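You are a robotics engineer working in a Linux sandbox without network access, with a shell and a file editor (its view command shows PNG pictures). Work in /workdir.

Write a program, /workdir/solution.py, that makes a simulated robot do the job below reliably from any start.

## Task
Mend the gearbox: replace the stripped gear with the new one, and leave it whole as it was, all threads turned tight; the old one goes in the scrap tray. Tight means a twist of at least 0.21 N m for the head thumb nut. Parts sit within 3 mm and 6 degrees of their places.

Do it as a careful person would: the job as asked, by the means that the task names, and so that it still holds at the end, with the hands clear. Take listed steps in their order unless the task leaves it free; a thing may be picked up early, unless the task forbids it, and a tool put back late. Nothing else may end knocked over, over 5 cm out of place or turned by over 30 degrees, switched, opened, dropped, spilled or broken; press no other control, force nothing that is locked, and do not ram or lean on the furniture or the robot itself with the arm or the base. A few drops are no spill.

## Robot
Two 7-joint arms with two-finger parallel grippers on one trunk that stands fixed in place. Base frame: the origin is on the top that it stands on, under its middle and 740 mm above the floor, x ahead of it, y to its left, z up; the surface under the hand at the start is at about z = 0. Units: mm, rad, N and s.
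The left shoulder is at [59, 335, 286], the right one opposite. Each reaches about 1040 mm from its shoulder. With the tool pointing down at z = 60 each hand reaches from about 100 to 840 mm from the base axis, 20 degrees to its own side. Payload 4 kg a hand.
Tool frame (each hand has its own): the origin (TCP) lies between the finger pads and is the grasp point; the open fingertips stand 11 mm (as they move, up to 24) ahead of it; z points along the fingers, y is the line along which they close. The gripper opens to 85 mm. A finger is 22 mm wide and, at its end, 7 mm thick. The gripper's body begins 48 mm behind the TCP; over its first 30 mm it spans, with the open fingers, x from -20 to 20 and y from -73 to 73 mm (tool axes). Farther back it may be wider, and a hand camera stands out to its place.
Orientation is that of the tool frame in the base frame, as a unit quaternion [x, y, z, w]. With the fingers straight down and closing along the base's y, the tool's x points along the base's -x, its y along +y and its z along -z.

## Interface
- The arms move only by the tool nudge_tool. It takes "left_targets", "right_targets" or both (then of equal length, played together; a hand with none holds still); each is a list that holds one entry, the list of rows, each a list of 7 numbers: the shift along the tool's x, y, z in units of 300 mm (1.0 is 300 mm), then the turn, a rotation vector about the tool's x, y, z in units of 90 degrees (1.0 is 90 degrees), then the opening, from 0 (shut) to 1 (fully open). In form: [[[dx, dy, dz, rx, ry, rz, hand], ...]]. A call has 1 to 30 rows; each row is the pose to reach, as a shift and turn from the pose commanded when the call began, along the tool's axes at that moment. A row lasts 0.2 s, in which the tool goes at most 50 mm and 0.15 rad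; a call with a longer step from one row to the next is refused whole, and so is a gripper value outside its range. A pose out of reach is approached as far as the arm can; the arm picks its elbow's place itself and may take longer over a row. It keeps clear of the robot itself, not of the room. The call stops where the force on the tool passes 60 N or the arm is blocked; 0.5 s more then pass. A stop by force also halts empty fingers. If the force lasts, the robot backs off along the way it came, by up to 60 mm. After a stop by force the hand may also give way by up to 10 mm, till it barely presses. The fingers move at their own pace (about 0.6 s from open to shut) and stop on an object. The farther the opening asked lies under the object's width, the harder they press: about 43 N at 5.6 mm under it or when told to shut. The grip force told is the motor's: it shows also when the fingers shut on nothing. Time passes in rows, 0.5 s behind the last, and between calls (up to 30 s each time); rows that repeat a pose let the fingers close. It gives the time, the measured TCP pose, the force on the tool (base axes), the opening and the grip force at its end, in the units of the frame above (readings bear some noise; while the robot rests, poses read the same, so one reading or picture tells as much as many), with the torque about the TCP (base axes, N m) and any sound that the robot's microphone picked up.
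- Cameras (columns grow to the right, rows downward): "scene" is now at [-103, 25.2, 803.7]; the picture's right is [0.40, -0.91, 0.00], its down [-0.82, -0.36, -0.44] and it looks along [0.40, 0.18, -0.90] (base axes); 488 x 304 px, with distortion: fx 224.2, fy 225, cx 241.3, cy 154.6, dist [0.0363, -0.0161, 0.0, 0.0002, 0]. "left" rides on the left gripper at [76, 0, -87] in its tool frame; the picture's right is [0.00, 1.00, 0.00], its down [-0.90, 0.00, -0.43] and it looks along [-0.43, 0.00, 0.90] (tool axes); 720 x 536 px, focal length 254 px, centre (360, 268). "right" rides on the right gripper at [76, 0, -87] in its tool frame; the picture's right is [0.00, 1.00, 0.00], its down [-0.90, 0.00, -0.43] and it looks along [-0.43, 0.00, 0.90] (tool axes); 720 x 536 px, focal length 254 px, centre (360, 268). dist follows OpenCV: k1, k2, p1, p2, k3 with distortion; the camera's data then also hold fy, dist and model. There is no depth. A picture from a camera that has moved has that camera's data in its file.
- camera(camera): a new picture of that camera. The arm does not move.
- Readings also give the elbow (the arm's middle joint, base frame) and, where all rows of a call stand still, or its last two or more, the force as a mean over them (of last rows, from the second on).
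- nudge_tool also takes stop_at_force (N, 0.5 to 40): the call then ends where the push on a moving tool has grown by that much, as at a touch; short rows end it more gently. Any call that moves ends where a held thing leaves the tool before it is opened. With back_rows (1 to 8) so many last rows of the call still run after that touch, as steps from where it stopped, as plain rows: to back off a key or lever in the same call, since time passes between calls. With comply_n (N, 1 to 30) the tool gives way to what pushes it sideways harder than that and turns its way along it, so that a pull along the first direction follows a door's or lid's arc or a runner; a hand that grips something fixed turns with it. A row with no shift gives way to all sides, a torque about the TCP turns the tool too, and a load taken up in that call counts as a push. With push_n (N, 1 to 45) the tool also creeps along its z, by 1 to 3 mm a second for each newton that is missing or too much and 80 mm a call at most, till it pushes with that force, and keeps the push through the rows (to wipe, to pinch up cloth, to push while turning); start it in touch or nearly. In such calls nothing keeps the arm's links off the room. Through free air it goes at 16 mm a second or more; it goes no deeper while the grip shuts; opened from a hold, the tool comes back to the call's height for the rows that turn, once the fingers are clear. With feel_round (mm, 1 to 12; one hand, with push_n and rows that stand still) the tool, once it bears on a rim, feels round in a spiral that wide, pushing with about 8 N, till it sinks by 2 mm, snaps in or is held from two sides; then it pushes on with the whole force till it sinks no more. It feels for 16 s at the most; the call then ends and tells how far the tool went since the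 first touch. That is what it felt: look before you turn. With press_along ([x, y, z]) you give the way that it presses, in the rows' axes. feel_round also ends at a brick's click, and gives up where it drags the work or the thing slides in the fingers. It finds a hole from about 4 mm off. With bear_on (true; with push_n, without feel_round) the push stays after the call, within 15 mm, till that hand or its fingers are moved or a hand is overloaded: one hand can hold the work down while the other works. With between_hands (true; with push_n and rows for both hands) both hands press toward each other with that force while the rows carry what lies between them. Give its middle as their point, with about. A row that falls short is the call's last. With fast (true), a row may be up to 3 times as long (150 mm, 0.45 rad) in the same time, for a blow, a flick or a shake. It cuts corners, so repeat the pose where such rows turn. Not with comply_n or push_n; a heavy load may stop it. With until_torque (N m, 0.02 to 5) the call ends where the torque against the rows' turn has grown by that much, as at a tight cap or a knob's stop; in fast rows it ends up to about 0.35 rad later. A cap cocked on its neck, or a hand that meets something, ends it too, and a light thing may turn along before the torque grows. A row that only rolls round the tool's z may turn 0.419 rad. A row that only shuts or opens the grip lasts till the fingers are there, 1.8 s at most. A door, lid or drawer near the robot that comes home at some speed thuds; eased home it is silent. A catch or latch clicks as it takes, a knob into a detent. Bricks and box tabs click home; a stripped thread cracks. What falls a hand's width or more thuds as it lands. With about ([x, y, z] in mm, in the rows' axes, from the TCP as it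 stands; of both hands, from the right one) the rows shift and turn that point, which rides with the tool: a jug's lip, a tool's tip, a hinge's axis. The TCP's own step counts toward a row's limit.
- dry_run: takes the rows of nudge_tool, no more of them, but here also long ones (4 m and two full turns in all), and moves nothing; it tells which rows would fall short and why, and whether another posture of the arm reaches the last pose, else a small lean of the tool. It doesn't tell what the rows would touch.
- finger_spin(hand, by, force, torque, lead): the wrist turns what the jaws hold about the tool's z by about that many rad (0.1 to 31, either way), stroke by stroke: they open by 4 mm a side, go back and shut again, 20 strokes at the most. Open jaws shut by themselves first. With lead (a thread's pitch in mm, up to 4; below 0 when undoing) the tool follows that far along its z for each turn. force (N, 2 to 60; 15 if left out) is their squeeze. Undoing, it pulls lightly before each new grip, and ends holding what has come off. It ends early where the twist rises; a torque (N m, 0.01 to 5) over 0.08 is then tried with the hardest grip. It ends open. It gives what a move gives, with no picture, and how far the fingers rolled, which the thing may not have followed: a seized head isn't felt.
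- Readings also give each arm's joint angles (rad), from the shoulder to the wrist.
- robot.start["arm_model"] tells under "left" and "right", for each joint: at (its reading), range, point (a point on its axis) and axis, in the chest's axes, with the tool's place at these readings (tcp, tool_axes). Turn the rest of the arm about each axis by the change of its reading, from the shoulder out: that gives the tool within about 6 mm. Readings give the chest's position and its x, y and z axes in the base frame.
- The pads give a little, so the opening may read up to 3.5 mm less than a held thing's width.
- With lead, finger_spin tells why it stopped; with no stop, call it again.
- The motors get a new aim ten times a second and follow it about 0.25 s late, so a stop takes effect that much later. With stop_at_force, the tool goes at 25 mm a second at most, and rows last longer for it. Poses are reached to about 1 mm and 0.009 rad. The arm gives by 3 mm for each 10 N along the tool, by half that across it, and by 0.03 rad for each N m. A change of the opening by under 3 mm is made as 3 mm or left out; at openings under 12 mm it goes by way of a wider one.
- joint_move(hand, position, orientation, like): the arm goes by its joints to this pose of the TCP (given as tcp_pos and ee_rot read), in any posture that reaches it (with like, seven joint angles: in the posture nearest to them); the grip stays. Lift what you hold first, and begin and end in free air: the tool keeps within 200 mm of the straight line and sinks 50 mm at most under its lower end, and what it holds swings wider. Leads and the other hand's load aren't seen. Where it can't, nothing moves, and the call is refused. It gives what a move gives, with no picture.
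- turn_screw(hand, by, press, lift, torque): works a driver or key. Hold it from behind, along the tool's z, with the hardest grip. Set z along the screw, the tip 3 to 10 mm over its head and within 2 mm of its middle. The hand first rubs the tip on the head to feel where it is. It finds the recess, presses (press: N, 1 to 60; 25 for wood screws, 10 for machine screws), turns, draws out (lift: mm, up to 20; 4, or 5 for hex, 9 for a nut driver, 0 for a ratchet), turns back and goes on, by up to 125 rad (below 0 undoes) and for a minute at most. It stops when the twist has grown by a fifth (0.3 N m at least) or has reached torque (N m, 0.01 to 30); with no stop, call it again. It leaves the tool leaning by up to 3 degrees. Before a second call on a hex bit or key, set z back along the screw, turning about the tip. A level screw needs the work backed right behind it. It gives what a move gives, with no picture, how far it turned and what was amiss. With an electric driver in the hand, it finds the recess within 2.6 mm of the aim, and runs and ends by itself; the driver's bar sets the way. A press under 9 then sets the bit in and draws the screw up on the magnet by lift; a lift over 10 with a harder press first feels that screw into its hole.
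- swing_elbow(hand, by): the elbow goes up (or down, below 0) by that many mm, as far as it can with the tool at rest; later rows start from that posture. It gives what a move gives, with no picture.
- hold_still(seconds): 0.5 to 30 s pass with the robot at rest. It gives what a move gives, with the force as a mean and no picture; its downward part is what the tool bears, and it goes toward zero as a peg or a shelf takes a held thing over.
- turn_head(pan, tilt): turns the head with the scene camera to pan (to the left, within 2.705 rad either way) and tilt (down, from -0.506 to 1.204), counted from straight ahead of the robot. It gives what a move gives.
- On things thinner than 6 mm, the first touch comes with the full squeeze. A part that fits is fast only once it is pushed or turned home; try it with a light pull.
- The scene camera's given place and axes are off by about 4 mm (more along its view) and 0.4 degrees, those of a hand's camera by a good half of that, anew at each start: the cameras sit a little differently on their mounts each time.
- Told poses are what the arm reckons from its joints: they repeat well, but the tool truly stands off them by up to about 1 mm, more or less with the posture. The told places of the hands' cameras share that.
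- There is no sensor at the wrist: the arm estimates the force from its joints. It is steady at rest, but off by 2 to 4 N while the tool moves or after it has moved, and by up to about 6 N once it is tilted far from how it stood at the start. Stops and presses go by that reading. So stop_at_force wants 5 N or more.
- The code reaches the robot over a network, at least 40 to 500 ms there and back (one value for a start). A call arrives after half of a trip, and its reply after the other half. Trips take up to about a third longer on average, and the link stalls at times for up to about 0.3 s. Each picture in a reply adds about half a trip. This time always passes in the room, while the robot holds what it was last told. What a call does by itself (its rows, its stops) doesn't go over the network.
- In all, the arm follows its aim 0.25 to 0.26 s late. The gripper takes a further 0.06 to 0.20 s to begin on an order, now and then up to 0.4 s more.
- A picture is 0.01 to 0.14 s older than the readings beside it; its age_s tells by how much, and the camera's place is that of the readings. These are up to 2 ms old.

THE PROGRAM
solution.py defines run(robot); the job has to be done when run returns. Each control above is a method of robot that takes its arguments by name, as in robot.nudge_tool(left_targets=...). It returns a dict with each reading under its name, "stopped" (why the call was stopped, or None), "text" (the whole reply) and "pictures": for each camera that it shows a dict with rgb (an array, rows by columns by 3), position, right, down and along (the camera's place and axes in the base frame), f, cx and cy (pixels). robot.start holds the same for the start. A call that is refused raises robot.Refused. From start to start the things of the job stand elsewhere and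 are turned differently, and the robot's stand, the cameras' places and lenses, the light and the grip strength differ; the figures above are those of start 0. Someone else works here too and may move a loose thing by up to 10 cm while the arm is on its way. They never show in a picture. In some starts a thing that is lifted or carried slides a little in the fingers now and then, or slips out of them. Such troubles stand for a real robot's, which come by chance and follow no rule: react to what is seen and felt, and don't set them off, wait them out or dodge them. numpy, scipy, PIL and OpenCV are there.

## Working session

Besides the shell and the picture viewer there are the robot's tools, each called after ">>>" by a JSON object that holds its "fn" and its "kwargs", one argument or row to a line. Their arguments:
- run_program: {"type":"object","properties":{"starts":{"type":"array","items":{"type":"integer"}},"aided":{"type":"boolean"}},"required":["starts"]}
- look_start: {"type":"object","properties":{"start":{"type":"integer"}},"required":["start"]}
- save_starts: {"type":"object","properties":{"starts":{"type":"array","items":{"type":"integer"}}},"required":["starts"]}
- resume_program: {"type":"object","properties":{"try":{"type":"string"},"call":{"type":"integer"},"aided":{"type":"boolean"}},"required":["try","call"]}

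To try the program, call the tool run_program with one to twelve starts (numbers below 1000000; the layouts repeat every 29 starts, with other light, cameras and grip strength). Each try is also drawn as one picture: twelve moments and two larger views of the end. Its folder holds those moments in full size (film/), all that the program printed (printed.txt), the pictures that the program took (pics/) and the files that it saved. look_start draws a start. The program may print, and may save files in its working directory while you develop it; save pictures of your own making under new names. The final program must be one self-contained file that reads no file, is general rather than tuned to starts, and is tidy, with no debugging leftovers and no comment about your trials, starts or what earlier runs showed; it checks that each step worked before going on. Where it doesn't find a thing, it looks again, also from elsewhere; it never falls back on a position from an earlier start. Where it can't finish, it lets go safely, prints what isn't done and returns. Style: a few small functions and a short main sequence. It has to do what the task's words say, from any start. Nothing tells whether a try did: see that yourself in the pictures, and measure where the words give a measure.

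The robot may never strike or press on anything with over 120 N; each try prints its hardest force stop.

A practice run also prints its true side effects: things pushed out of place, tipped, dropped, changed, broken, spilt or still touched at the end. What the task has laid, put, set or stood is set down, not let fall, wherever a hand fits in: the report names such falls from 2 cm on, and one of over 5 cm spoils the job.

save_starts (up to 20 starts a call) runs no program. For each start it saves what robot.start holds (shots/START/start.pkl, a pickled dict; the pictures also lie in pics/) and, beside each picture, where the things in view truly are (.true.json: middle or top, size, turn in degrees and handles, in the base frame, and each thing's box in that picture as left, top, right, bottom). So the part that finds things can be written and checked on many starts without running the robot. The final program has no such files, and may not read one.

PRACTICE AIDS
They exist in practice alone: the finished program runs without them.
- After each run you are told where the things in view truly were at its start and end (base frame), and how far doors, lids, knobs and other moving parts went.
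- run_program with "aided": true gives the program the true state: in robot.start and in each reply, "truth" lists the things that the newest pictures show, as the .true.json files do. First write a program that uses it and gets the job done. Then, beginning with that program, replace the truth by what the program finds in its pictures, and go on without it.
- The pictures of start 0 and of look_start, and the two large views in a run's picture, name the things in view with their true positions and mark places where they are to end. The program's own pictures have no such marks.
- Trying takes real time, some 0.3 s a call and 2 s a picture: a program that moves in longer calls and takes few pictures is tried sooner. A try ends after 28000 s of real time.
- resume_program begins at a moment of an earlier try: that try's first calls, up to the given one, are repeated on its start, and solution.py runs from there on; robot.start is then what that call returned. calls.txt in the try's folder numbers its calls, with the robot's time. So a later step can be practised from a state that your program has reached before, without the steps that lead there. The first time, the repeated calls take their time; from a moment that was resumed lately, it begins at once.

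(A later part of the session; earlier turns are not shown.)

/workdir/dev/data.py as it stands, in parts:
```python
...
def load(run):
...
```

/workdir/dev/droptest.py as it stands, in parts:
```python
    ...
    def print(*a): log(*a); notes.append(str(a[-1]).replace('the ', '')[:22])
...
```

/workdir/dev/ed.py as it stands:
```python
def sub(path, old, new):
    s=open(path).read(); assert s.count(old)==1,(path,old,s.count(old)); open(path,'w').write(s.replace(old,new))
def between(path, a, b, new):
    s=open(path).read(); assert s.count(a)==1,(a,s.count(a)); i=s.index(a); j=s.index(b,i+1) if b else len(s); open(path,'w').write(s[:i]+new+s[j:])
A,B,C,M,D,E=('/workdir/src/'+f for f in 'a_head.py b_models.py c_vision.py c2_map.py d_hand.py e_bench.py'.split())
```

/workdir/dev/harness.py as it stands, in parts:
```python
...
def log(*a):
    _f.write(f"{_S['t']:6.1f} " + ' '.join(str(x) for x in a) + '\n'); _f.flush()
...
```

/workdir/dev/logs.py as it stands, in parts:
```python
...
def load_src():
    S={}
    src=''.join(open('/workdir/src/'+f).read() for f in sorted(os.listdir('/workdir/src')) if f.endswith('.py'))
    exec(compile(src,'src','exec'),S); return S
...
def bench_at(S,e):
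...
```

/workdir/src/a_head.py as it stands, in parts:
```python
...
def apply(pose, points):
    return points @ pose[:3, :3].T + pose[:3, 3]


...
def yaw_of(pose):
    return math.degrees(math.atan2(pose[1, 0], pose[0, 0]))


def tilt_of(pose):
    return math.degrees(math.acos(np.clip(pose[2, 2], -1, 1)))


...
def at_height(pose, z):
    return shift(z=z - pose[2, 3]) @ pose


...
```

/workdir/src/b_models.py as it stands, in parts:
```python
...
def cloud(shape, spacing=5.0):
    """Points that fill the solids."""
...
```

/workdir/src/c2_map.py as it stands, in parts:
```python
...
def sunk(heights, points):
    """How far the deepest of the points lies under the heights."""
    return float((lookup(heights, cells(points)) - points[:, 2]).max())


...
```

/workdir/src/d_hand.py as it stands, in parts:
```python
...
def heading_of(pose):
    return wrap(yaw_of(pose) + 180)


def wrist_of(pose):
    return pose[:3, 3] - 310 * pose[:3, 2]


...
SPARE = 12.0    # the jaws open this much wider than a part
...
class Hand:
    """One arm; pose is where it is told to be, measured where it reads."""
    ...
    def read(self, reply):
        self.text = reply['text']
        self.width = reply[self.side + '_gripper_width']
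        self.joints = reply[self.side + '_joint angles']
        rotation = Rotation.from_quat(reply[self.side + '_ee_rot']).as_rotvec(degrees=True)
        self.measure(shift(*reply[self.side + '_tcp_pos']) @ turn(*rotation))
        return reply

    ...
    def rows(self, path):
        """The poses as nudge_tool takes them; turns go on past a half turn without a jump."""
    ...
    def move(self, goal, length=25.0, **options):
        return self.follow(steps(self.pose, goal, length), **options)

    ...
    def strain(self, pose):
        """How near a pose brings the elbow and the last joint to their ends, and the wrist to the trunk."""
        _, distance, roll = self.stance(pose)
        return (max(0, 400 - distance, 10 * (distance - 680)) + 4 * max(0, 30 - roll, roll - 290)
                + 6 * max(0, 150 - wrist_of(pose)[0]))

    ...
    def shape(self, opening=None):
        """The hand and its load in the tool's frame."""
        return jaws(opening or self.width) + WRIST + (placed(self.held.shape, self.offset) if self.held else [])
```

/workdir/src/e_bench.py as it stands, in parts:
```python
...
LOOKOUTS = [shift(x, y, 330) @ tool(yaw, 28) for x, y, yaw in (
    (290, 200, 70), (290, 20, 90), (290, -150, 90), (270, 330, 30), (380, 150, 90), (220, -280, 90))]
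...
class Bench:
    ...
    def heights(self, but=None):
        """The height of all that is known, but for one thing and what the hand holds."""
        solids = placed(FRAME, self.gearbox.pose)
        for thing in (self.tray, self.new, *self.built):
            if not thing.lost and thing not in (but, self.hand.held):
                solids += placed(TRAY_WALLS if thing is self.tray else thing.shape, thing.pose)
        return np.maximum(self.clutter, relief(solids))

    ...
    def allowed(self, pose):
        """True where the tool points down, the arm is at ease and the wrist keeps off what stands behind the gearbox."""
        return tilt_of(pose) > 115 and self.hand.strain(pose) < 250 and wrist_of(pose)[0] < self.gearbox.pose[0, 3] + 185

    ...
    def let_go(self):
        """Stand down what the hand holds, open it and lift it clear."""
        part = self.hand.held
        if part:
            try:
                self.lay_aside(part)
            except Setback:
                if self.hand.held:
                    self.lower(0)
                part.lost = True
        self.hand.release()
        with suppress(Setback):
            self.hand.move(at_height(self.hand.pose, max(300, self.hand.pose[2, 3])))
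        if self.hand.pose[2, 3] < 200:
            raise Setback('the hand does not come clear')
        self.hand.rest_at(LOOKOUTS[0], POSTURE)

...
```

View /workdir/runs/029_start67/film.png

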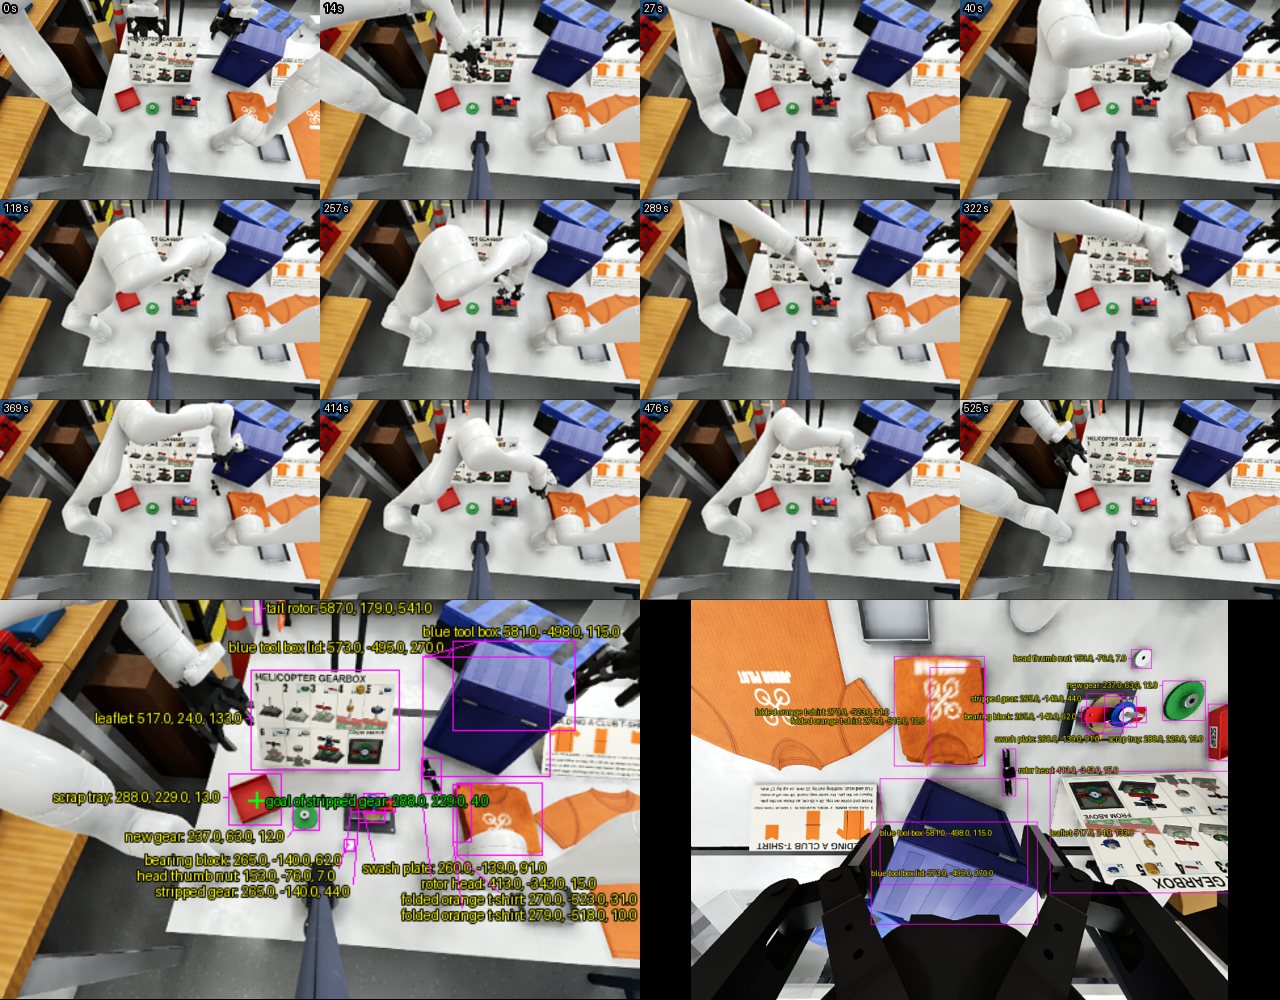

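```bash
cd /workdir; python3 - <<'EOF'
exec(open('/workdir/dev/ed.py').read())
sub(E,"""            self.hand.move(at_height(self.hand.pose, max(300, self.hand.pose[2, 3])))
""","""            self.hand.move(at_height(self.hand.pose, max(300, self.hand.pose[2, 3])))
            self.hand.move(LOOKOUTS[0])
""")
EOF
cat > dev/why.py <<'EOF'
import sys,re; sys.path.insert(0,'/workdir/dev')
from logs import *
S=load_src(); globals().update({k:v for k,v in S.items() if k not in globals()})
def case(run,name,t):
    L,cl=pickle.load(open(f'/workdir/runs/{run}/log.pkl','rb')); e=next(e for e in L if e['t']>t); e['clutter']=cl
    b,T=bench_at(S,e); h=b.hand=Hand.__new__(Hand); h.shoulder=np.array([59,335.]); h.held=None; b.heading=90; part=T[name]; H=b.heights(part); print(run,name,part.pose[:3,3].round(),round(yaw_of(part.pose)),round(tilt_of(part.pose)))
    for i,g in enumerate(part.grips):
        bulk=cloud(h.shape(g.width+SPARE),4); rows=[]
        for p in part.pose@g.poses:
            if tilt_of(p)>115: rows.append((max(0,sunk(H,apply(p,bulk)))+(not b.allowed(p))*20,f"h{heading_of(p):.0f} p{180-tilt_of(p):.0f} sunk{sunk(H,apply(p,bulk)):.0f} cl{sunk(cl,apply(p,bulk)):.0f} st{h.strain(p):.0f} wx{wrist_of(p)[0]-b.gearbox.pose[0,3]:.0f}"))
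        if rows: print('  ',i,' | '.join(r[1] for r in sorted(rows)[:3]))
for a in eval(sys.argv[1]): case(*a)
EOF
python3 dev/why.py "[('029_start58','rotor head',391),('029_start67','rotor head',336),('029_start65','bearing block',719),('027_start87','rotor head',490),('027_start86','rotor head',579),('027_start84','thumb nut',334),('027_start88','thumb nut',299),('027_start83','thumb nut',311)]"
```

```text
029_start58 rotor head [ 422. -119.   31.] 104 180
   7 h104 p60 sunk23 cl19 st56 wx38 | h-76 p60 sunk57 cl57 st1885 wx175
   8 h104 p40 sunk13 cl13 st1 wx56 | h-76 p40 sunk32 cl32 st1177 wx157
   9 h104 p15 sunk9 cl9 st0 wx86 | h-76 p15 sunk15 cl15 st194 wx127
   10 h-76 p10 sunk11 cl11 st156 wx153 | h104 p10 sunk11 cl11 st0 wx153 | h-76 p10 sunk17 cl17 st207 wx59
029_start67 rotor head [ 410. -328.   16.] -169 91
   3 h-169 p22 sunk-5 cl-5 st2042 wx169 | h11 p22 sunk-5 cl-5 st2042 wx169 | h-169 p22 sunk2 cl2 st2224 wx234
   4 h-169 p6 sunk-12 cl-12 st969 wx150 | h-169 p6 sunk-5 cl-5 st1177 wx214 | h11 p6 sunk-12 cl-12 st969 wx150
029_start65 bearing block [  24. -255.    1.] 49 6
   0 h52 p31 sunk59 cl59 st0 wx-113 | h-135 p30 sunk59 cl59 st1998 wx-326
   1 h49 p6 sunk59 cl59 st608 wx-217 | h-131 p6 sunk59 cl59 st726 wx-217
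   2 h-131 p6 sunk28 cl28 st587 wx-195 | h49 p6 sunk28 cl28 st477 wx-195 | h49 p6 sunk58 cl58 st739 wx-238
   3 h-131 p6 sunk23 cl23 st585 wx-194 | h49 p6 sunk23 cl23 st475 wx-194 | h-131 p6 sunk54 cl54 st862 wx-238
027_start87 rotor head [ 173. -156.   16.] 103 93
   3 h-77 p23 sunk-5 cl-5 st764 wx-284 | h103 p23 sunk-5 cl-5 st708 wx-284 | h103 p23 sunk2 cl2 st799 wx-299
   4 h-77 p6 sunk-11 cl-11 st166 wx-176 | h103 p6 sunk-11 cl-11 st62 wx-176 | h103 p6 sunk-5 cl-5 st153 wx-191
027_start86 rotor head [ 130. -141.   17.] 154 91
   3 h-26 p22 sunk-0 cl-0 st821 wx-301 | h-26 p22 sunk-7 cl-7 st468 wx-242 | h154 p22 sunk-0 cl-0 st821 wx-301
   4 h-26 p6 sunk-14 cl-14 st179 wx-194 | h154 p6 sunk-14 cl-14 st179 wx-194 | h-26 p6 sunk-7 cl-7 st532 wx-253
027_start84 thumb nut [ 286. -158.   32.] 5 41
   0 h-162 p41 sunk79 cl-15 st795 wx152 | h18 p41 sunk79 cl-15 st795 wx152 | h-150 p41 sunk81 cl-15 st795 wx152
   1 h29 p63 sunk39 cl-9 st1225 wx284 | h169 p31 sunk81 cl-22 st110 wx-10 | h94 p25 sunk83 cl-24 st0 wx162
   2 h29 p63 sunk36 cl-13 st1251 wx285 | h41 p58 sunk38 cl-9 st986 wx287 | h180 p38 sunk41 cl-22 st466 wx-10
   3 h-150 p41 sunk75 cl-18 st821 wx154 | h30 p41 sunk75 cl-18 st821 wx154 | h-162 p41 sunk76 cl-18 st821 wx154
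   4 h113 p22 sunk92 cl-22 st0 wx74 | h104 p32 sunk92 cl-18 st0 wx138 | h121 p16 sunk96 cl-27 st0 wx11
   5 h127 p53 sunk96 cl-18 st90 wx-5 | h127 p59 sunk97 cl-15 st44 wx74 | h127 p50 sunk100 cl-23 st102 wx-81
027_start88 thumb nut [ 269. -239.    0.] 1 0
   0 h106 p0 sunk17 cl-4 st0 wx4 | h121 p0 sunk17 cl-4 st0 wx4 | h61 p0 sunk17 cl-4 st0 wx4
   1 h-149 p30 sunk2 cl-4 st136 wx-134 | h-104 p30 sunk-4 cl-4 st883 wx-34 | h-119 p30 sunk-4 cl-4 st604 wx-74
   2 h-149 p30 sunk-2 cl-8 st136 wx-134 | h-104 p30 sunk-8 cl-8 st883 wx-34 | h-119 p30 sunk-8 cl-8 st604 wx-74
   3 h106 p0 sunk13 cl-8 st0 wx4 | h121 p0 sunk13 cl-8 st0 wx4 | h61 p0 sunk13 cl-8 st0 wx4
   4 h-104 p55 sunk5 cl5 st1859 wx-59 | h-119 p55 sunk5 cl5 st1534 wx-124 | h-59 p55 sunk5 cl5 st2042 wx143
027_start83 thumb nut [258. -70.  13.] -3 19
   0 h-65 p19 sunk79 cl-12 st128 wx50 | h115 p19 sunk79 cl-12 st0 wx50 | h-81 p19 sunk81 cl-10 st209 wx50
   1 h116 p11 sunk72 cl-17 st5 wx-21 | h103 p14 sunk75 cl-15 st0 wx18 | h-86 p48 sunk79 cl-11 st366 wx68
   2 h116 p11 sunk69 cl-21 st3 wx-21 | h103 p14 sunk71 cl-18 st0 wx19 | h-86 p48 sunk76 cl-15 st379 wx69
   3 h-65 p19 sunk76 cl-16 st128 wx51 | h115 p19 sunk76 cl-16 st0 wx51 | h-81 p19 sunk78 cl-14 st209 wx51
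   4 h106 p38 sunk84 cl-5 st118 wx-15 | h96 p41 sunk85 cl-3 st71 wx54 | h117 p36 sunk111 cl-8 st138 wx-81
```

```bash
cd /workdir; cat build.sh; wc -l src/*; ls runs | tail -20
```

```text
#!/bin/sh
cd /workdir; cat src/a_head.py src/b_models.py src/c_vision.py src/c2_map.py src/d_hand.py src/e_bench.py "$@" > solution.py; python3 -m py_compile solution.py && wc -l solution.py; rm -rf __pycache__
   76 src/a_head.py
  179 src/b_models.py
   48 src/c2_map.py
  228 src/c_vision.py
  186 src/d_hand.py
  429 src/e_bench.py
 1146 total
027_start88
027_start89
028_start90
028_start91
028_start92
028_start93
028_start94
028_start95
028_start96
028_start97
029_start58
029_start59
029_start60
029_start61
029_start62
029_start63
029_start64
029_start65
029_start66
029_start67
```

```bash
cd /workdir; cat src/a_head.py src/b_models.py src/c_vision.py
```

```text
"""Replace the stripped gear of the gearbox, working with the left hand and its camera.

Units are mm, N and degrees unless a name says otherwise. A pose is a 4 x 4 matrix in the
base frame; the frame of a part has its origin in the middle of its foot and z along its bore.
"""
import itertools
import math
from contextlib import suppress
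from dataclasses import dataclass

import cv2
import numpy as np
from scipy.ndimage import maximum_filter1d
from scipy.optimize import least_squares
from scipy.spatial import ConvexHull
from scipy.spatial.transform import Rotation


# ---------------------------------------------------------------- poses

def shift(x=0.0, y=0.0, z=0.0):
    pose = np.eye(4)
    pose[:3, 3] = x, y, z
    return pose


def turn(x=0.0, y=0.0, z=0.0):
    """Rotation by a rotation vector in degrees."""
    pose = np.eye(4)
    pose[:3, :3] = cv2.Rodrigues(np.radians([x, y, z]))[0]
    return pose


def apply(pose, points):
    return points @ pose[:3, :3].T + pose[:3, 3]


def inverse(pose):
    return np.linalg.inv(pose)


def rotvec(pose):
    return Rotation.from_matrix(pose[:3, :3]).as_rotvec(degrees=True)


def yaw_of(pose):
    return math.degrees(math.atan2(pose[1, 0], pose[0, 0]))


def tilt_of(pose):
    return math.degrees(math.acos(np.clip(pose[2, 2], -1, 1)))


def nudged(pose, by):
    """Shift a pose and turn it about its own origin, both along the base axes."""
    return shift(*(pose[:3, 3] + by[:3])) @ turn(*by[3:]) @ shift(*-pose[:3, 3]) @ pose


def change(start, goal):
    """The nudge that takes one pose to another."""
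    return np.r_[goal[:3, 3] - start[:3, 3], rotvec(goal @ inverse(start))]


def at_height(pose, z):
    return shift(z=z - pose[2, 3]) @ pose


def wrap(angle, period=360):
    return (angle + period / 2) % period - period / 2


def apart(a, b):
    """Horizontal distance between two poses."""
    return float(np.linalg.norm(a[:2, 3] - b[:2, 3]))


# ---------------------------------------------------------------- shapes

# Each colour's log(R, G, B) less the table's, and weights on these that rise by about 1 into it.
COLOURS = {
    'background': ((-9.0, -9.0, -9.0), (0.0, 0.0, 0.0)),
    'hole': ((-9.0, -9.0, -9.0), (-0.2, -0.2, -0.2)),
    'steel': ((-0.4, -0.4, -0.4), (0.2, 0.2, 0.2)),
    'red': ((-0.1, -1.4, -1.5), (0.8, -0.4, -0.4)),
    'black': ((-1.7, -1.7, -1.7), (-0.4, -0.4, -0.4)),
    'green': ((-1.0, -0.3, -0.8), (-1.0, 1.6, -0.6)),
    'blue': ((-1.7, -1.1, -0.5), (-0.8, 0.0, 0.8)),
    'brass': ((-0.3, -0.5, -1.2), (0.0, 1.2, -1.2)),
    'tan': ((-0.25, -0.35, -0.65), (-0.6, 4.9, -4.3)),
}
TINTS, WEIGHTS = np.array(list(COLOURS.values())).transpose(1, 0, 2)
BACKGROUND, HOLE, STEEL, RED = range(4)


def prism(colour, corners, z0, z1, at=np.eye(4)):
    """A convex solid: its colour and its vertices."""
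    return colour, apply(at, np.array([(x, y, z) for z in (z0, z1) for x, y in corners], float))


def box(colour, x, y, z0, z1, at=np.eye(4)):
    return prism(colour, [(-x, -y), (x, -y), (x, y), (-x, y)], z0, z1, at)


def disc(colour, radius, z0, z1, at=np.eye(4)):
    angles = np.linspace(0, 2 * math.pi, 36, endpoint=False)
    return prism(colour, radius * np.c_[np.cos(angles), np.sin(angles)], z0, z1, at)


def rod(colour, radius, start, end, height, yaw):
    """A level cylinder that points away from the bore."""
    return disc(colour, radius, start, end, turn(z=yaw) @ shift(z=height) @ turn(y=90))


def faces(colour, radius, height, at=np.eye(4)):
    """A round mark on both ends of a part."""
    return [disc(colour, radius, z, z, at) for z in (0, height)]


def gear_shape(colour):
    return [disc(colour, 40.7, 0, 9), disc('steel', 14, 22, 23), *faces('hole', 5.3, 23)]


def block_shape():
    corners = [(i * x, j * y) for x, y in ((64, 9), (58, 15)) for i in (1, -1) for j in (1, -1)]
    return [prism('red', corners, 0, 12), *faces('steel', 11.7, 12)]


def swash_shape():
    pins = [rod('steel', *size, 5, yaw) for size in ((1.5, 24, 29), (2.6, 29, 34)) for yaw in (30, 150, 270)]
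    return [disc('blue', 23.8, 0, 9.5), disc('steel', 14.2, 17, 18), *faces('hole', 5.3, 18), *pins]


def rotor_shape():
    solids = [disc('black', 15, 0, 30)]
    for yaw in (0, 180):
        fork = turn(z=yaw) @ shift(x=55)
        solids += [rod('steel', 6, 15, 22, 20, yaw), rod('black', 8, 22, 43, 20, yaw),
                   box('black', 12, 8, 12, 15, fork), box('black', 12, 8.1, 25, 27.5, fork)]
    return solids


def placed(shape, pose):
    return [(colour, apply(pose, vertices)) for colour, vertices in shape]


def cloud(shape, spacing=5.0):
    """Points that fill the solids."""
    points = []
    for _, vertices in shape:
        lines = (np.linspace(low, high, 2 + int((high - low) / spacing))
                 for low, high in zip(vertices.min(0), vertices.max(0)))
        grid = np.stack(np.meshgrid(*lines), -1).reshape(-1, 3)
        planes = ConvexHull(vertices, qhull_options='QJ').equations
        points += [vertices, grid[(grid @ planes[:, :3].T + planes[:, 3]).max(1) < 0.01]]
    return np.concatenate(points)


def span(shape, pose=np.eye(4)):
    """The lowest and the highest z of the solids at a pose."""
    z = apply(pose, np.concatenate([vertices for _, vertices in shape]))[:, 2]
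    return z.min(), z.max()


PIN_TOP = 70
MAST_SHOULDER = 129
MAST_TOP = 142
THREAD_START = 136
THREAD_TURNS = 6
TRAY_FLOOR = 4
PLATE = [box('black', 80, 65, 0, 6), disc('brass', 7, 32, 42, shift(y=49))]
FRAME = [*PLATE, box('steel', 61, 44, 6, 30, shift(y=12)), disc('steel', 5, 30, MAST_TOP),
         *(disc('steel', radius, 30, top, shift(x)) for x in (-52, 52) for radius, top in ((6, 56), (2.5, PIN_TOP)))]
TRAY = [box('red', 64.5, 64.5, 0, 25.5)]
TRAY_WALLS = [box('red', 65, 65, 0, TRAY_FLOOR),
              *(box('red', 2.5, 65, 0, 26, turn(z=yaw) @ shift(62.5)) for yaw in range(0, 360, 90))]


# ---------------------------------------------------------------- parts and their grips

ALL_ROUND = range(0, 360, 15)
ACROSS = (0, 180)
TUMBLES = [turn(x=0), turn(x=-90), turn(x=180)]


def tool(yaw, pitch=0.0):
    """Fingers down; with pitch the wrist leans toward yaw and the camera comes over the fingertips."""
    return turn(z=yaw) @ turn(y=180 + pitch)


def tip_ahead(opening):
    """How far the fingertips stand ahead of the TCP."""
    return 53 * math.sqrt(1 - (opening / 114 - 0.079) ** 2) - 28.8


@dataclass(eq=False)
class Grip:
    width: float                    # between the jaws
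    poses: list                     # of the tool in the frame of the part, all as good


@dataclass(eq=False)
class Thing:
    """Something to be found; a part of the gearbox also tells where it sits and how it is taken."""
    name: str
    shape: list
    period: int                     # turn after which it looks the same; 0 if it is round
    seat: float = 0.0               # height of its foot in the gearbox
    grips: tuple = ()               # the first serves at the mast, the others to get it free and upright
    reversible: bool = False        # the same with either end up
    play: float = 20.0              # seen this near to its seat, it can be nowhere else
    pose: np.ndarray = None
    lost: bool = True


def clasp(width, frames, pitch, yaws, depth=6):
    """A grip with the wrist toward one of the yaws and the fingertips this far past the origin of one of the frames."""
    reach = shift(z=depth - tip_ahead(width))
    return Grip(width, [frame @ tool(yaw + 180 * (pitch < 0), pitch) @ reach for frame in frames for yaw in yaws])


def from_above(width, lip, pitches=(30, 0), yaws=ALL_ROUND):
    """Grips on an upright part, the fingertips lip above its foot; with pitch the mast passes the palm."""
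    heights = (lip + 10 * math.cos(lean) + 11 * math.sin(lean) for lean in np.radians(pitches))
    return [clasp(width, [shift(z=z)], pitch, yaws, 10) for pitch, z in zip(pitches, heights)]


def by_rim(width, z, yaws=ALL_ROUND):
    """Grips across a round part on its side or overturned; the first ones turn it up the farthest."""
    return [clasp(width, [shift(z=z)], pitch, yaws) for pitch in (55, 90, -120, -140, -165)]


def by_arm(width, z, rolls):
    """Grips beside the middle of a long part, rolled about its length."""
    return [clasp(width, [shift(x, 0, z) @ turn(x=angle) for x in (33, -33) for angle in {roll, -roll}], 0, ACROSS)
            for roll in rolls]


def make_gear(name, colour):
    return Thing(name, gear_shape(colour), 0, 32, from_above(28, 10) + by_rim(81, 4.5))


def make_stack():
    """What sits on the mast above the gear, from the bottom up."""
    collar = [disc('brass', 10.9, 0, 14), *faces('hole', 5.3, 14)]
    nut = [disc('background', 15.8, 0, 13), *faces('steel', 15.6, 13), *faces('hole', 3.05, 13)]
    block_grips = from_above(30, 1.5, yaws=ACROSS) + by_arm(30, 8, [0]) + by_arm(30, 12.5, [0]) + by_arm(12, 6, [90])
    rotor_grips = (from_above(30, 7, yaws=(0, 180, 20, 160, 200, 340)) + by_arm(16, 20, (0, 70, 90))
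                   + by_rim(30, 15, ACROSS) + by_arm(16, 20, [170]))
    return [Thing('bearing block', block_shape(), 180, 56, block_grips, True, play=7),
            Thing('shaft collar', collar, 0, 68, from_above(22, 1.5) + from_above(22, 6.5) + by_rim(22, 7), True),
            Thing('swash plate', swash_shape(), 120, 82, from_above(28, 11) + by_rim(48, 3.5, (30, 150, 270))),
            Thing('rotor head', rotor_shape(), 180, 100, rotor_grips),
            Thing('thumb nut', nut, 0, 130, from_above(31, 2.5, (0, 30)) + from_above(31, 6.5) + by_rim(31, 6.5), True)]


# ---------------------------------------------------------------- vision

def camera_pose(picture):
    pose = np.eye(4)
    pose[:3] = np.array([picture[key] for key in ('right', 'down', 'along', 'position')]).T
    return pose


def classify(log):
    """For each pixel, which of the colours it may have; brightness counts for less than hue."""
    brightness = log.mean(2)
    table = np.median(log[(brightness >= np.median(brightness)) & (np.ptp(log, axis=2) < 0.5)], 0)
    metric = np.eye(3) - 0.25
    pixels, tints = (log - table) @ metric, TINTS @ metric
    misses = np.sqrt(np.abs((pixels ** 2).sum(2, keepdims=True) - 2 * pixels @ tints.T + (tints ** 2).sum(1)))
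    return (misses < misses.min(2, keepdims=True) + 0.25) | (np.arange(len(tints)) == HOLE)


class View:
    """One picture with the place of its camera; what the gripper hides is masked."""

    def __init__(self, picture, mount=np.eye(4), gripper=()):
        self.pose = camera_pose(picture) @ mount
        self.lens = np.array([[picture['f'], 0, picture['cx']], [0, picture['f'], picture['cy']], [0, 0, 1]])
        self.rgb = cv2.GaussianBlur(np.asarray(picture['rgb'], np.float32), (0, 0), 0.6)
        self.log = np.log(self.rgb + 15)
        self.colours = classify(self.log)
        self.hidden = np.zeros(self.log.shape[:2], np.uint8)
        self.hidden[[0, -1]] = self.hidden[:, [0, -1]] = 1
        self.hide(gripper)

    def hide(self, shape):
        for _, vertices in shape:
            fill(self.hidden, self.project(vertices), 1, margin=2)

    def scale(self, pose):
        """Pixels to a mm at the height of a pose."""
        return self.lens[0, 0] / abs(self.pose[2, 3] - pose[2, 3])

    def project(self, points):
        rays = apply(inverse(self.pose), points) @ self.lens.T
        return rays[..., :2] / np.maximum(rays[..., 2:], 1) - 0.5


def fill(image, pixels, value, margin=0):
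    hull = cv2.convexHull(np.clip(pixels * 16, -1e6, 1e6).astype(np.int32))
    cv2.fillConvexPoly(image, hull, value, shift=4)
    if margin:
        cv2.polylines(image, [hull], True, value, 2 * margin + 1, shift=4)


def lookup(image, pixels, *layer):
    """Nearest pixels of an image; outside it, those of its border."""
    column, row = (np.clip(np.rint(pixels[..., i]), 0, image.shape[1 - i] - 1).astype(int) for i in (0, 1))
    return image[(row, column, *layer)]


def outline(view, shape, pose, spacing):
    """Points on the visible edges of a shape, their picture normals, and the colours inside and outside."""
    facing = np.sign(apply(inverse(pose), view.pose[:3, 3])[2])
    solids = sorted(shape, key=lambda solid: round((facing * solid[1][:, 2]).max(), 3))
    colours = np.array([BACKGROUND] + [list(COLOURS).index(colour) for colour, _ in solids])
    labels = np.zeros(view.hidden.shape, np.uint8)
    points, normals, owners = [], [], []
    for label, (_, vertices) in enumerate(solids, 1):
        pixels = view.project(apply(pose, vertices))
        fill(labels, pixels, label)
        hull = cv2.convexHull(pixels.astype(np.float32), returnPoints=False).ravel()
        sides = pixels[np.roll(hull, -1)] - pixels[hull]
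        lengths = np.linalg.norm(sides, axis=1) + 1e-9
        ends = np.cumsum(lengths)
        count = int(np.clip(ends[-1] / spacing, 20, 200))
        marks = (np.arange(count) + 0.5) * ends[-1] / count
        side = np.searchsorted(ends, marks)
        back = ((ends[side] - marks) / lengths[side])[:, None]
        points.append(vertices[hull[side]] * back + vertices[np.roll(hull, -1)[side]] * (1 - back))
        normals.append(sides[side, ::-1] * (1, -1) / lengths[side, None])
        owners.append(np.full(count, label))
    points, normals, owners = (np.concatenate(x) for x in (points, normals, owners))
    pixels = view.project(apply(pose, points))
    inner, outer = lookup(labels, pixels - 1.5 * normals), lookup(labels, pixels + 2.5 * normals)
    keep = (inner == owners) & (outer < owners) & (colours[owners] != colours[outer]) & (colours[owners] != BACKGROUND)
    return points[keep], normals[keep], colours[owners[keep]], colours[outer[keep]]


def rise(values, inside, outside):
    """What colour differences tell for an edge; steel may be lighter or darker than its background."""
    step = (values * (WEIGHTS[inside] - WEIGHTS[outside])).sum(-1)
    return np.where((inside == STEEL) & (outside == BACKGROUND), 6 * np.abs(step), step)


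def contrast(view, pixels, normals, inside, outside, reach):
    """How well each edge point shows, from 0 to 1; nan where it is hidden."""
    inner, outer = pixels - reach * normals, pixels + reach * normals
    outside = np.where((outside == BACKGROUND) & (inside != RED) & lookup(view.colours, outer, RED), RED, outside)
    step = np.clip(rise(lookup(view.log, inner) - lookup(view.log, outer), inside, outside) / 0.5, 0, 1)
    return np.where(lookup(view.hidden, pixels), np.nan, step * lookup(view.colours, inner, inside))


def rating(shown, inside, exposed):
    """How well an outline shows, from 0 to 1: the edges of each of its colours have to.

    Hidden edges count as missing where less than the share exposed is in sight.
    """
    members = (inside[:, None] == np.unique(inside)).astype(float)
    hits, due = np.nan_to_num(shown) @ members, np.maximum(np.isfinite(shown) @ members, exposed * members.sum(0))
    overall = hits.sum(-1, keepdims=True) / (due.sum(-1, keepdims=True) + 1)
    return np.sqrt(overall[..., 0] * ((hits + 3 * overall) / (due + 3)).min(-1, initial=1)) * (10 * np.sum(inside != STEEL) > len(inside))


def best_two(scores):
    """One score from those of several views, of which some may be poor."""
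    return np.sort(scores, 0)[-2:].mean(0)


def around(radius, step):
    """Level offsets on a grid within a radius."""
    line = np.arange(-(radius // step), radius // step + 1) * step
    grid = np.stack(np.meshgrid(line, line, [0.0]), -1).reshape(-1, 3)
    return grid[np.linalg.norm(grid, axis=1) <= radius]


def scan(views, shape, poses, offsets, step, exposed=0.6):
    """Try the shape at each pose with each offset, then closer round the best ones; the top score and its pose."""
    def rate(view, pose, edges, tried, few, reach):
        stride = max(1, len(edges[0]) // 16) if few else 1
        points, normals, inside, outside = (values[::stride] for values in edges)
        pixels = view.project(apply(pose, points) + tried[:, None])
        shown = contrast(view, pixels, normals, inside, outside, max(1.5, reach * view.scale(pose)))
        return rating(shown, inside, exposed) * (len(edges[0]) >= 12)

    def ranked(pose, outlines, tried, *how):
        scores = best_two([rate(view, pose, edges, tried, *how) for view, edges in zip(views, outlines)])
        return scores.max(), tried[np.argsort(-scores)]

    best = 0.0, poses[0]
    for pose in poses if len(offsets) else ():
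        outlines = [outline(view, shape, pose, 2 * view.scale(pose)) for view in views]
        _, left = ranked(pose, outlines, offsets, True, 0.8 * step)
        _, left = ranked(pose, outlines, left[:100 + len(left) // 50], False, 0.8 * step)
        closer = (left[:20, None] + around(step / 2, step / 3)).reshape(-1, 3)
        score, left = ranked(pose, outlines, closer, False, 0.4 * step)
        if score > best[0]:
            best = float(score), shift(*left[0]) @ pose
    return best


def find_edges(view, shape, pose, reach):
    """Search along the outline's normals: shape points, normals and the pixels of their edges."""
    points, normals, *colours = outline(view, shape, pose, 2.0)
    pixels = view.project(apply(pose, points))
    steps = np.arange(-reach - 1, reach + 1.01, 0.25)
    lines = (pixels[:, None] + steps[:, None] * normals[:, None]).astype(np.float32)
    if not len(lines):
        return points, normals, pixels
    profile = cv2.remap(view.rgb, lines, None, cv2.INTER_LINEAR)
    slope = rise(profile[:, :-8] - profile[:, 8:], *(colour[:, None] for colour in colours))
    steps = steps[4:-4]
    peak = (slope * (1 - 0.4 * (steps / reach) ** 2)).argmax(1)
    near = np.abs(steps - steps[peak, None]) <= 1.5
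    mass = np.maximum(slope - 0.6 * slope[np.arange(len(peak)), peak, None], 0) * near + 1e-9
    edges = pixels + normals * ((mass * steps).sum(1) / mass.sum(1))[:, None]
    clear = ~lookup(view.hidden, lines).any(1)
    keep = clear & (contrast(view, edges, normals, *colours, 2) > 0.3)
    return points[keep], normals[keep], edges[keep]


def refine(views, shape, pose, slack, mount_slack=(0,) * 6):
    """Fit the shape's outline to the pictures; slack tells how far each of x, y, z and the turns may be off.

    Gives the pose and the correction of the camera's mount.
    """
    slack = np.array([*slack, *mount_slack], float)
    free, values = slack > 0, np.zeros((slack > 0).sum())
    told = [view.pose for view in views]

    def unpack(values):
        by = np.zeros(12)
        by[free] = values * slack[free]
        return nudged(pose, by[:6]), nudged(np.eye(4), by[6:])

    def errors(values, edges):
        fitted, mount = unpack(values)
        gaps = []
        for view, camera, (points, normals, pixels) in zip(views, told, edges):
            view.pose = camera @ mount
            gaps.append(((view.project(apply(fitted, points)) - pixels) * normals).sum(1))
        gaps = np.concatenate(gaps)
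        return np.r_[np.sign(gaps) * np.sqrt(np.log1p((gaps / 0.8) ** 2)), values]

    for reach in (6, 4, 2.5, 2):
        edges = [find_edges(view, shape, unpack(values)[0], reach) for view in views]
        values = least_squares(errors, values, args=(edges,), method='lm', xtol=1e-3).x
        errors(values, edges)
    return unpack(values)


def match(view, shape, pose, exposed=0.3):
    """The share of the visible outline that the picture confirms."""
    points, *edge = outline(view, shape, pose, 2.0)
    return float(rating(contrast(view, view.project(apply(pose, points)), *edge, 2), edge[1], exposed))


def track(view, shape, pose, period, offsets=around(8, 1.3), lift=0.0, exposed=0.6):
    """Measure a shape that is about at pose plus one of the offsets; how well it matches, and its pose."""
    turns = range(-9, 10, 3) if period else [0]
    _, pose = scan([view], shape, [nudged(pose, [0, 0, 0, 0, 0, yaw]) for yaw in turns], offsets, 1.3, exposed)
    pose, _ = refine([view], shape, pose, (3, 3, lift, 0, 0, 4 * bool(period)))
    return match(view, shape, pose, exposed), pose


def locate(views, thing, place):
    """How well a thing matches that lies in any way at about a place, and its pose."""
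    shape, found = thing.shape, []
    offsets = np.concatenate([around(20, 4) + (0, 0, z) for z in range(0, 48, 4)])
    for tumble in TUMBLES:
        level = abs(tumble[2, 2]) > 0.7
        leans = [turn()] + [turn(z=yaw) @ turn(x=20) @ turn(z=-yaw) for yaw in range(0, 360 * level, 60)]
        turns = [turn(z=yaw) @ lean @ tumble @ shift(z=-span(shape)[1] / 2)
                 for yaw in range(0, (thing.period or 1) if level else 360, 10) for lean in leans]
        _, pose = scan(views, shape, [shift(*place, -span(shape, pose)[0]) @ pose for pose in turns], offsets, 4)
        pose, _ = refine(views, shape, pose, (5, 5, 5, 10, 10, 10))
        if thing.reversible and tilt_of(pose) > 90:
            pose = pose @ turn(x=180) @ shift(z=-span(shape)[1])
        found.append((best_two([match(view, shape, pose) for view in views]), pose))
    return max(found, key=lambda found: found[0])
```

```bash
cd /workdir; cat src/c2_map.py src/d_hand.py
```

```text
# ---------------------------------------------------------------- height map

CELL = 2.0
GRID = np.stack(np.meshgrid(np.arange(-100, 700, CELL), np.arange(-600, 600, CELL), [0.0]), -1)[:, :, 0]


def cells(points):
    return (points[..., :2] - GRID[0, 0, :2]) / CELL


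def relief(shape):
    """The height of the solids over each cell."""
    heights = np.zeros(GRID.shape[:2], np.float32)
    for _, vertices in sorted(shape, key=lambda solid: solid[1][:, 2].max()):
        fill(heights, cells(vertices), vertices[:, 2].max())
    return heights


def brush(radius):
    return cv2.getStructuringElement(cv2.MORPH_ELLIPSE, (2 * round(radius / CELL) + 1,) * 2)


def sunk(heights, points):
    """How far the deepest of the points lies under the heights."""
    return float((lookup(heights, cells(points)) - points[:, 2]).max())


def bare_table(view, known):
    """The cells that a picture shows as one stretch of smooth, pale table, known things aside."""
    view.hide(known)
    pixels, smooth = view.project(GRID), cv2.GaussianBlur(view.log, (0, 0), 0.8)
    seen = lookup(view.hidden, pixels) == 0
    tint = lookup(smooth, pixels)
    flat = seen & (lookup(np.hypot(*np.gradient(smooth.mean(2))), pixels) < 0.022)
    pale = flat & (tint.mean(2) > np.percentile(tint[flat].mean(1), 90) - 0.5)
    bare = pale & (np.ptp(tint - np.median(tint[pale], 0), axis=2) < 0.1)
    _, patches = cv2.connectedComponents(cv2.morphologyEx(bare.astype(np.uint8), cv2.MORPH_OPEN, brush(12)))
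    return patches == np.bincount(patches.ravel())[1:].argmax() + 1


def clutter_heights(views, known):
    """Whatever is neither table nor known is taken to rise steeply from its edge."""
    free = np.any([bare_table(view, known) for view in views], 0) | (cv2.dilate(relief(known), brush(10)) > 0)
    free = cv2.morphologyEx(free.astype(np.uint8), cv2.MORPH_CLOSE, brush(15))
    depth = CELL * cv2.distanceTransform(1 - free, cv2.DIST_L2, 5)
    return np.where(free, 0, np.minimum(15 + 1.4 * depth, 200)).astype(np.float32)


# ---------------------------------------------------------------- hand

class Setback(Exception):
    """A step did not work out and may be tried again."""


def heading_of(pose):
    return wrap(yaw_of(pose) + 180)


def wrist_of(pose):
    return pose[:3, 3] - 310 * pose[:3, 2]


def jaws(opening):
    """Fingers and palm in the tool's frame."""
    tip, solids = tip_ahead(opening), [box('black', 19, 64, -80, -50)]
    for side in (1, -1):
        solids += [box('black', 11, 3.8, tip - 38, tip, shift(y=side * (opening / 2 + 3.6))),
                   box('black', 14, 14, -60, tip - 33, shift(y=side * (opening / 2 + 15)))]
    return solids


SPARE = 12.0    # the jaws open this much wider than a part
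WRIST = [box('black', 38, 38, -300, -85), box('black', 30, 22, -115, -75, shift(68))]


def steps(start, goal, length):
    """Poses along the straight way from start to goal, each short enough for a row."""
    way = change(start, goal)
    count = max(1, math.ceil(np.linalg.norm(way[:3]) / length), math.ceil(np.linalg.norm(way[3:]) / 8))
    return [nudged(start, way * k / count) for k in range(1, count + 1)]


class Hand:
    """One arm; pose is where it is told to be, measured where it reads."""

    def __init__(self, robot, side):
        self.robot, self.side = robot, side
        self.held = self.offset = None
        self.read(robot.start)
        self.pose, self.opening = self.measured, 85.0
        self.camera = inverse(self.measured) @ camera_pose(robot.start['pictures'][side])
        self.mount = np.eye(4)
        self.shoulder = np.array(robot.start['arm_model'][side]['point'][1][:2])

    def read(self, reply):
        self.text = reply['text']
        self.width = reply[self.side + '_gripper_width']
        self.joints = reply[self.side + '_joint angles']
        rotation = Rotation.from_quat(reply[self.side + '_ee_rot']).as_rotvec(degrees=True)
        self.measure(shift(*reply[self.side + '_tcp_pos']) @ turn(*rotation))
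        return reply

    def measure(self, pose):
        self.measured = pose
        if self.held:
            self.held.pose = pose @ self.offset

    def look(self):
        picture = self.robot.camera(camera=self.side)['pictures'][self.side]
        self.measure(camera_pose(picture) @ inverse(self.camera))
        return View(picture, self.mount, placed(jaws(self.width), self.measured))

    def call(self, control, **arguments):
        """Use a control that moves the arm by itself."""
        try:
            reply = self.read(getattr(self.robot, control)(hand=self.side, **arguments))
        except self.robot.Refused as refusal:
            raise Setback(f'{control} was refused: {refusal}')
        self.pose = self.measured
        return reply

    def spin(self, until, **how):
        """Turn a nut stroke by stroke until the reply tells of the end; the turns made, or None."""
        turns = 0.0
        for _ in range(8):
            turns += abs(self.call('finger_spin', **how)['fingers rolled']) / math.tau
            if until in self.text:
                return turns
            if turns > THREAD_TURNS + 2:
                break
        return None

    def rows(self, path):
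        """The poses as nudge_tool takes them; turns go on past a half turn without a jump."""
        rows, before = [], np.zeros(3)
        for move in inverse(self.pose) @ np.array(path):
            rotation = rotvec(move)
            if np.linalg.norm(rotation - before) > 180:
                rotation *= 1 - 360 / np.linalg.norm(rotation)
            rows.append([*move[:3, 3] / 300, *rotation / 90, self.opening / 85])
            before = rotation
        return {self.side + '_targets': [np.array(rows).tolist()]}

    def follow(self, path, **options):
        """Play the poses as rows; True if a touch ended the way."""
        for first in range(0, len(path), 22):
            part, width = path[first:first + 22], self.width
            reply = self.read(self.robot.nudge_tool(**self.rows(part), **options))
            if self.held and self.opening == 0 and self.width < width - 4:
                self.held.lost, name, self.held = True, self.held.name, None
                self.pose = self.measured if reply['stopped'] else part[-1]
                raise Setback(f'the {name} slipped out of the fingers')
            if 'changed by as much' in self.text:
                way = part[-1][:3, 3] - self.pose[:3, 3]
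                self.pose = shift(*way * (way @ (self.measured - self.pose)[:3, 3]) / (way @ way)) @ self.pose
                return True
            if reply['stopped'] or 'out of reach' in self.text:
                self.pose = self.measured
                raise Setback(reply['stopped'] or 'a pose was out of reach')
            self.pose = nudged(part[-1], 0.25 * change(part[-1], self.measured))
        return False

    def move(self, goal, length=25.0, **options):
        return self.follow(steps(self.pose, goal, length), **options)

    def feel(self, rise, force):
        """Go straight up or down until the force has grown by so much; True at a touch."""
        return self.move(shift(z=rise) @ self.pose, 4.0, stop_at_force=force)

    def grip(self, opening):
        self.opening = min(85.0, opening)
        self.follow([self.pose])

    def hold(self, part):
        self.held, self.offset, self.opening = part, inverse(self.measured) @ part.pose, 0

    def release(self):
        self.held = None
        self.grip(self.width + SPARE)

    def bottom(self):
        """The height of the lowest point of the hand and its load."""
        return span(self.shape(), self.measured)[0]

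    def righted(self):
        """The tool's pose at heading 0 that stands the load on the origin, as upright as the hand can lean."""
        grasp, shape = inverse(self.offset), self.shape(self.width + SPARE)
        axis = np.cross(grasp[:3, 2], (0, 0, -1))
        for lean in range(60, 0, -5):
            pose = turn(*axis * max(0, 180 - tilt_of(grasp) - lean) / (np.linalg.norm(axis) + 1e-9)) @ grasp
            if span(shape, pose)[0] > span(self.held.shape, pose @ self.offset)[0] - 4:
                break
        return shift(z=-span(shape, pose)[0]) @ turn(z=-heading_of(pose)) @ pose

    def stance(self, pose):
        """Bearing and distance of the wrist from the shoulder, and the heading counted from that bearing."""
        x, y = wrist_of(pose)[:2] - self.shoulder
        bearing = math.degrees(math.atan2(y, x))
        return np.array([bearing, math.hypot(x, y), 171 + wrap(heading_of(pose) - bearing - 171)])

    def strain(self, pose):
        """How near a pose brings the elbow and the last joint to their ends, and the wrist to the trunk."""
        _, distance, roll = self.stance(pose)
        return (max(0, 400 - distance, 10 * (distance - 680)) + 4 * max(0, 30 - roll, roll - 290)
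                + 6 * max(0, 150 - wrist_of(pose)[0]))

    def way(self, goal):
        """Poses from here to a goal; the wrist keeps off the shoulder and rolls within its range."""
        def frame(bearing, distance, roll):
            return shift(*self.shoulder) @ turn(z=bearing) @ shift(distance) @ turn(z=roll)

        start, end = self.stance(self.pose), self.stance(goal)
        roll = 171 - math.degrees(self.joints[4] + self.joints[6])
        start[2] = roll + wrap(start[2] - roll)
        first, last = inverse(frame(*start)) @ self.pose, inverse(frame(*end)) @ goal
        count = max(len(steps(self.pose, goal, 20)), math.ceil(abs(end[2] - start[2]) / 8))
        shares = np.linspace(0, 1, count + 1)
        stances = start + np.outer(shares, end - start)
        stances[:, 1] = 1 / ((1 - shares) / start[1] + shares / end[1])
        return [frame(*stance) @ nudged(first, share * change(first, last)) for share, stance in zip(shares, stances)]

    def reaches(self, path):
        return 'short' not in self.robot.dry_run(**self.rows(path[::-1 - len(path) // 29][::-1]))['text']

    def rest_at(self, pose, posture):
        """Go by the joints to a pose in free air."""
        self.call('joint_move', position=pose[:3, 3].tolist(), like=posture,
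                  orientation=Rotation.from_matrix(pose[:3, :3]).as_quat().tolist())

    def shape(self, opening=None):
        """The hand and its load in the tool's frame."""
        return jaws(opening or self.width) + WRIST + (placed(self.held.shape, self.offset) if self.held else [])
```

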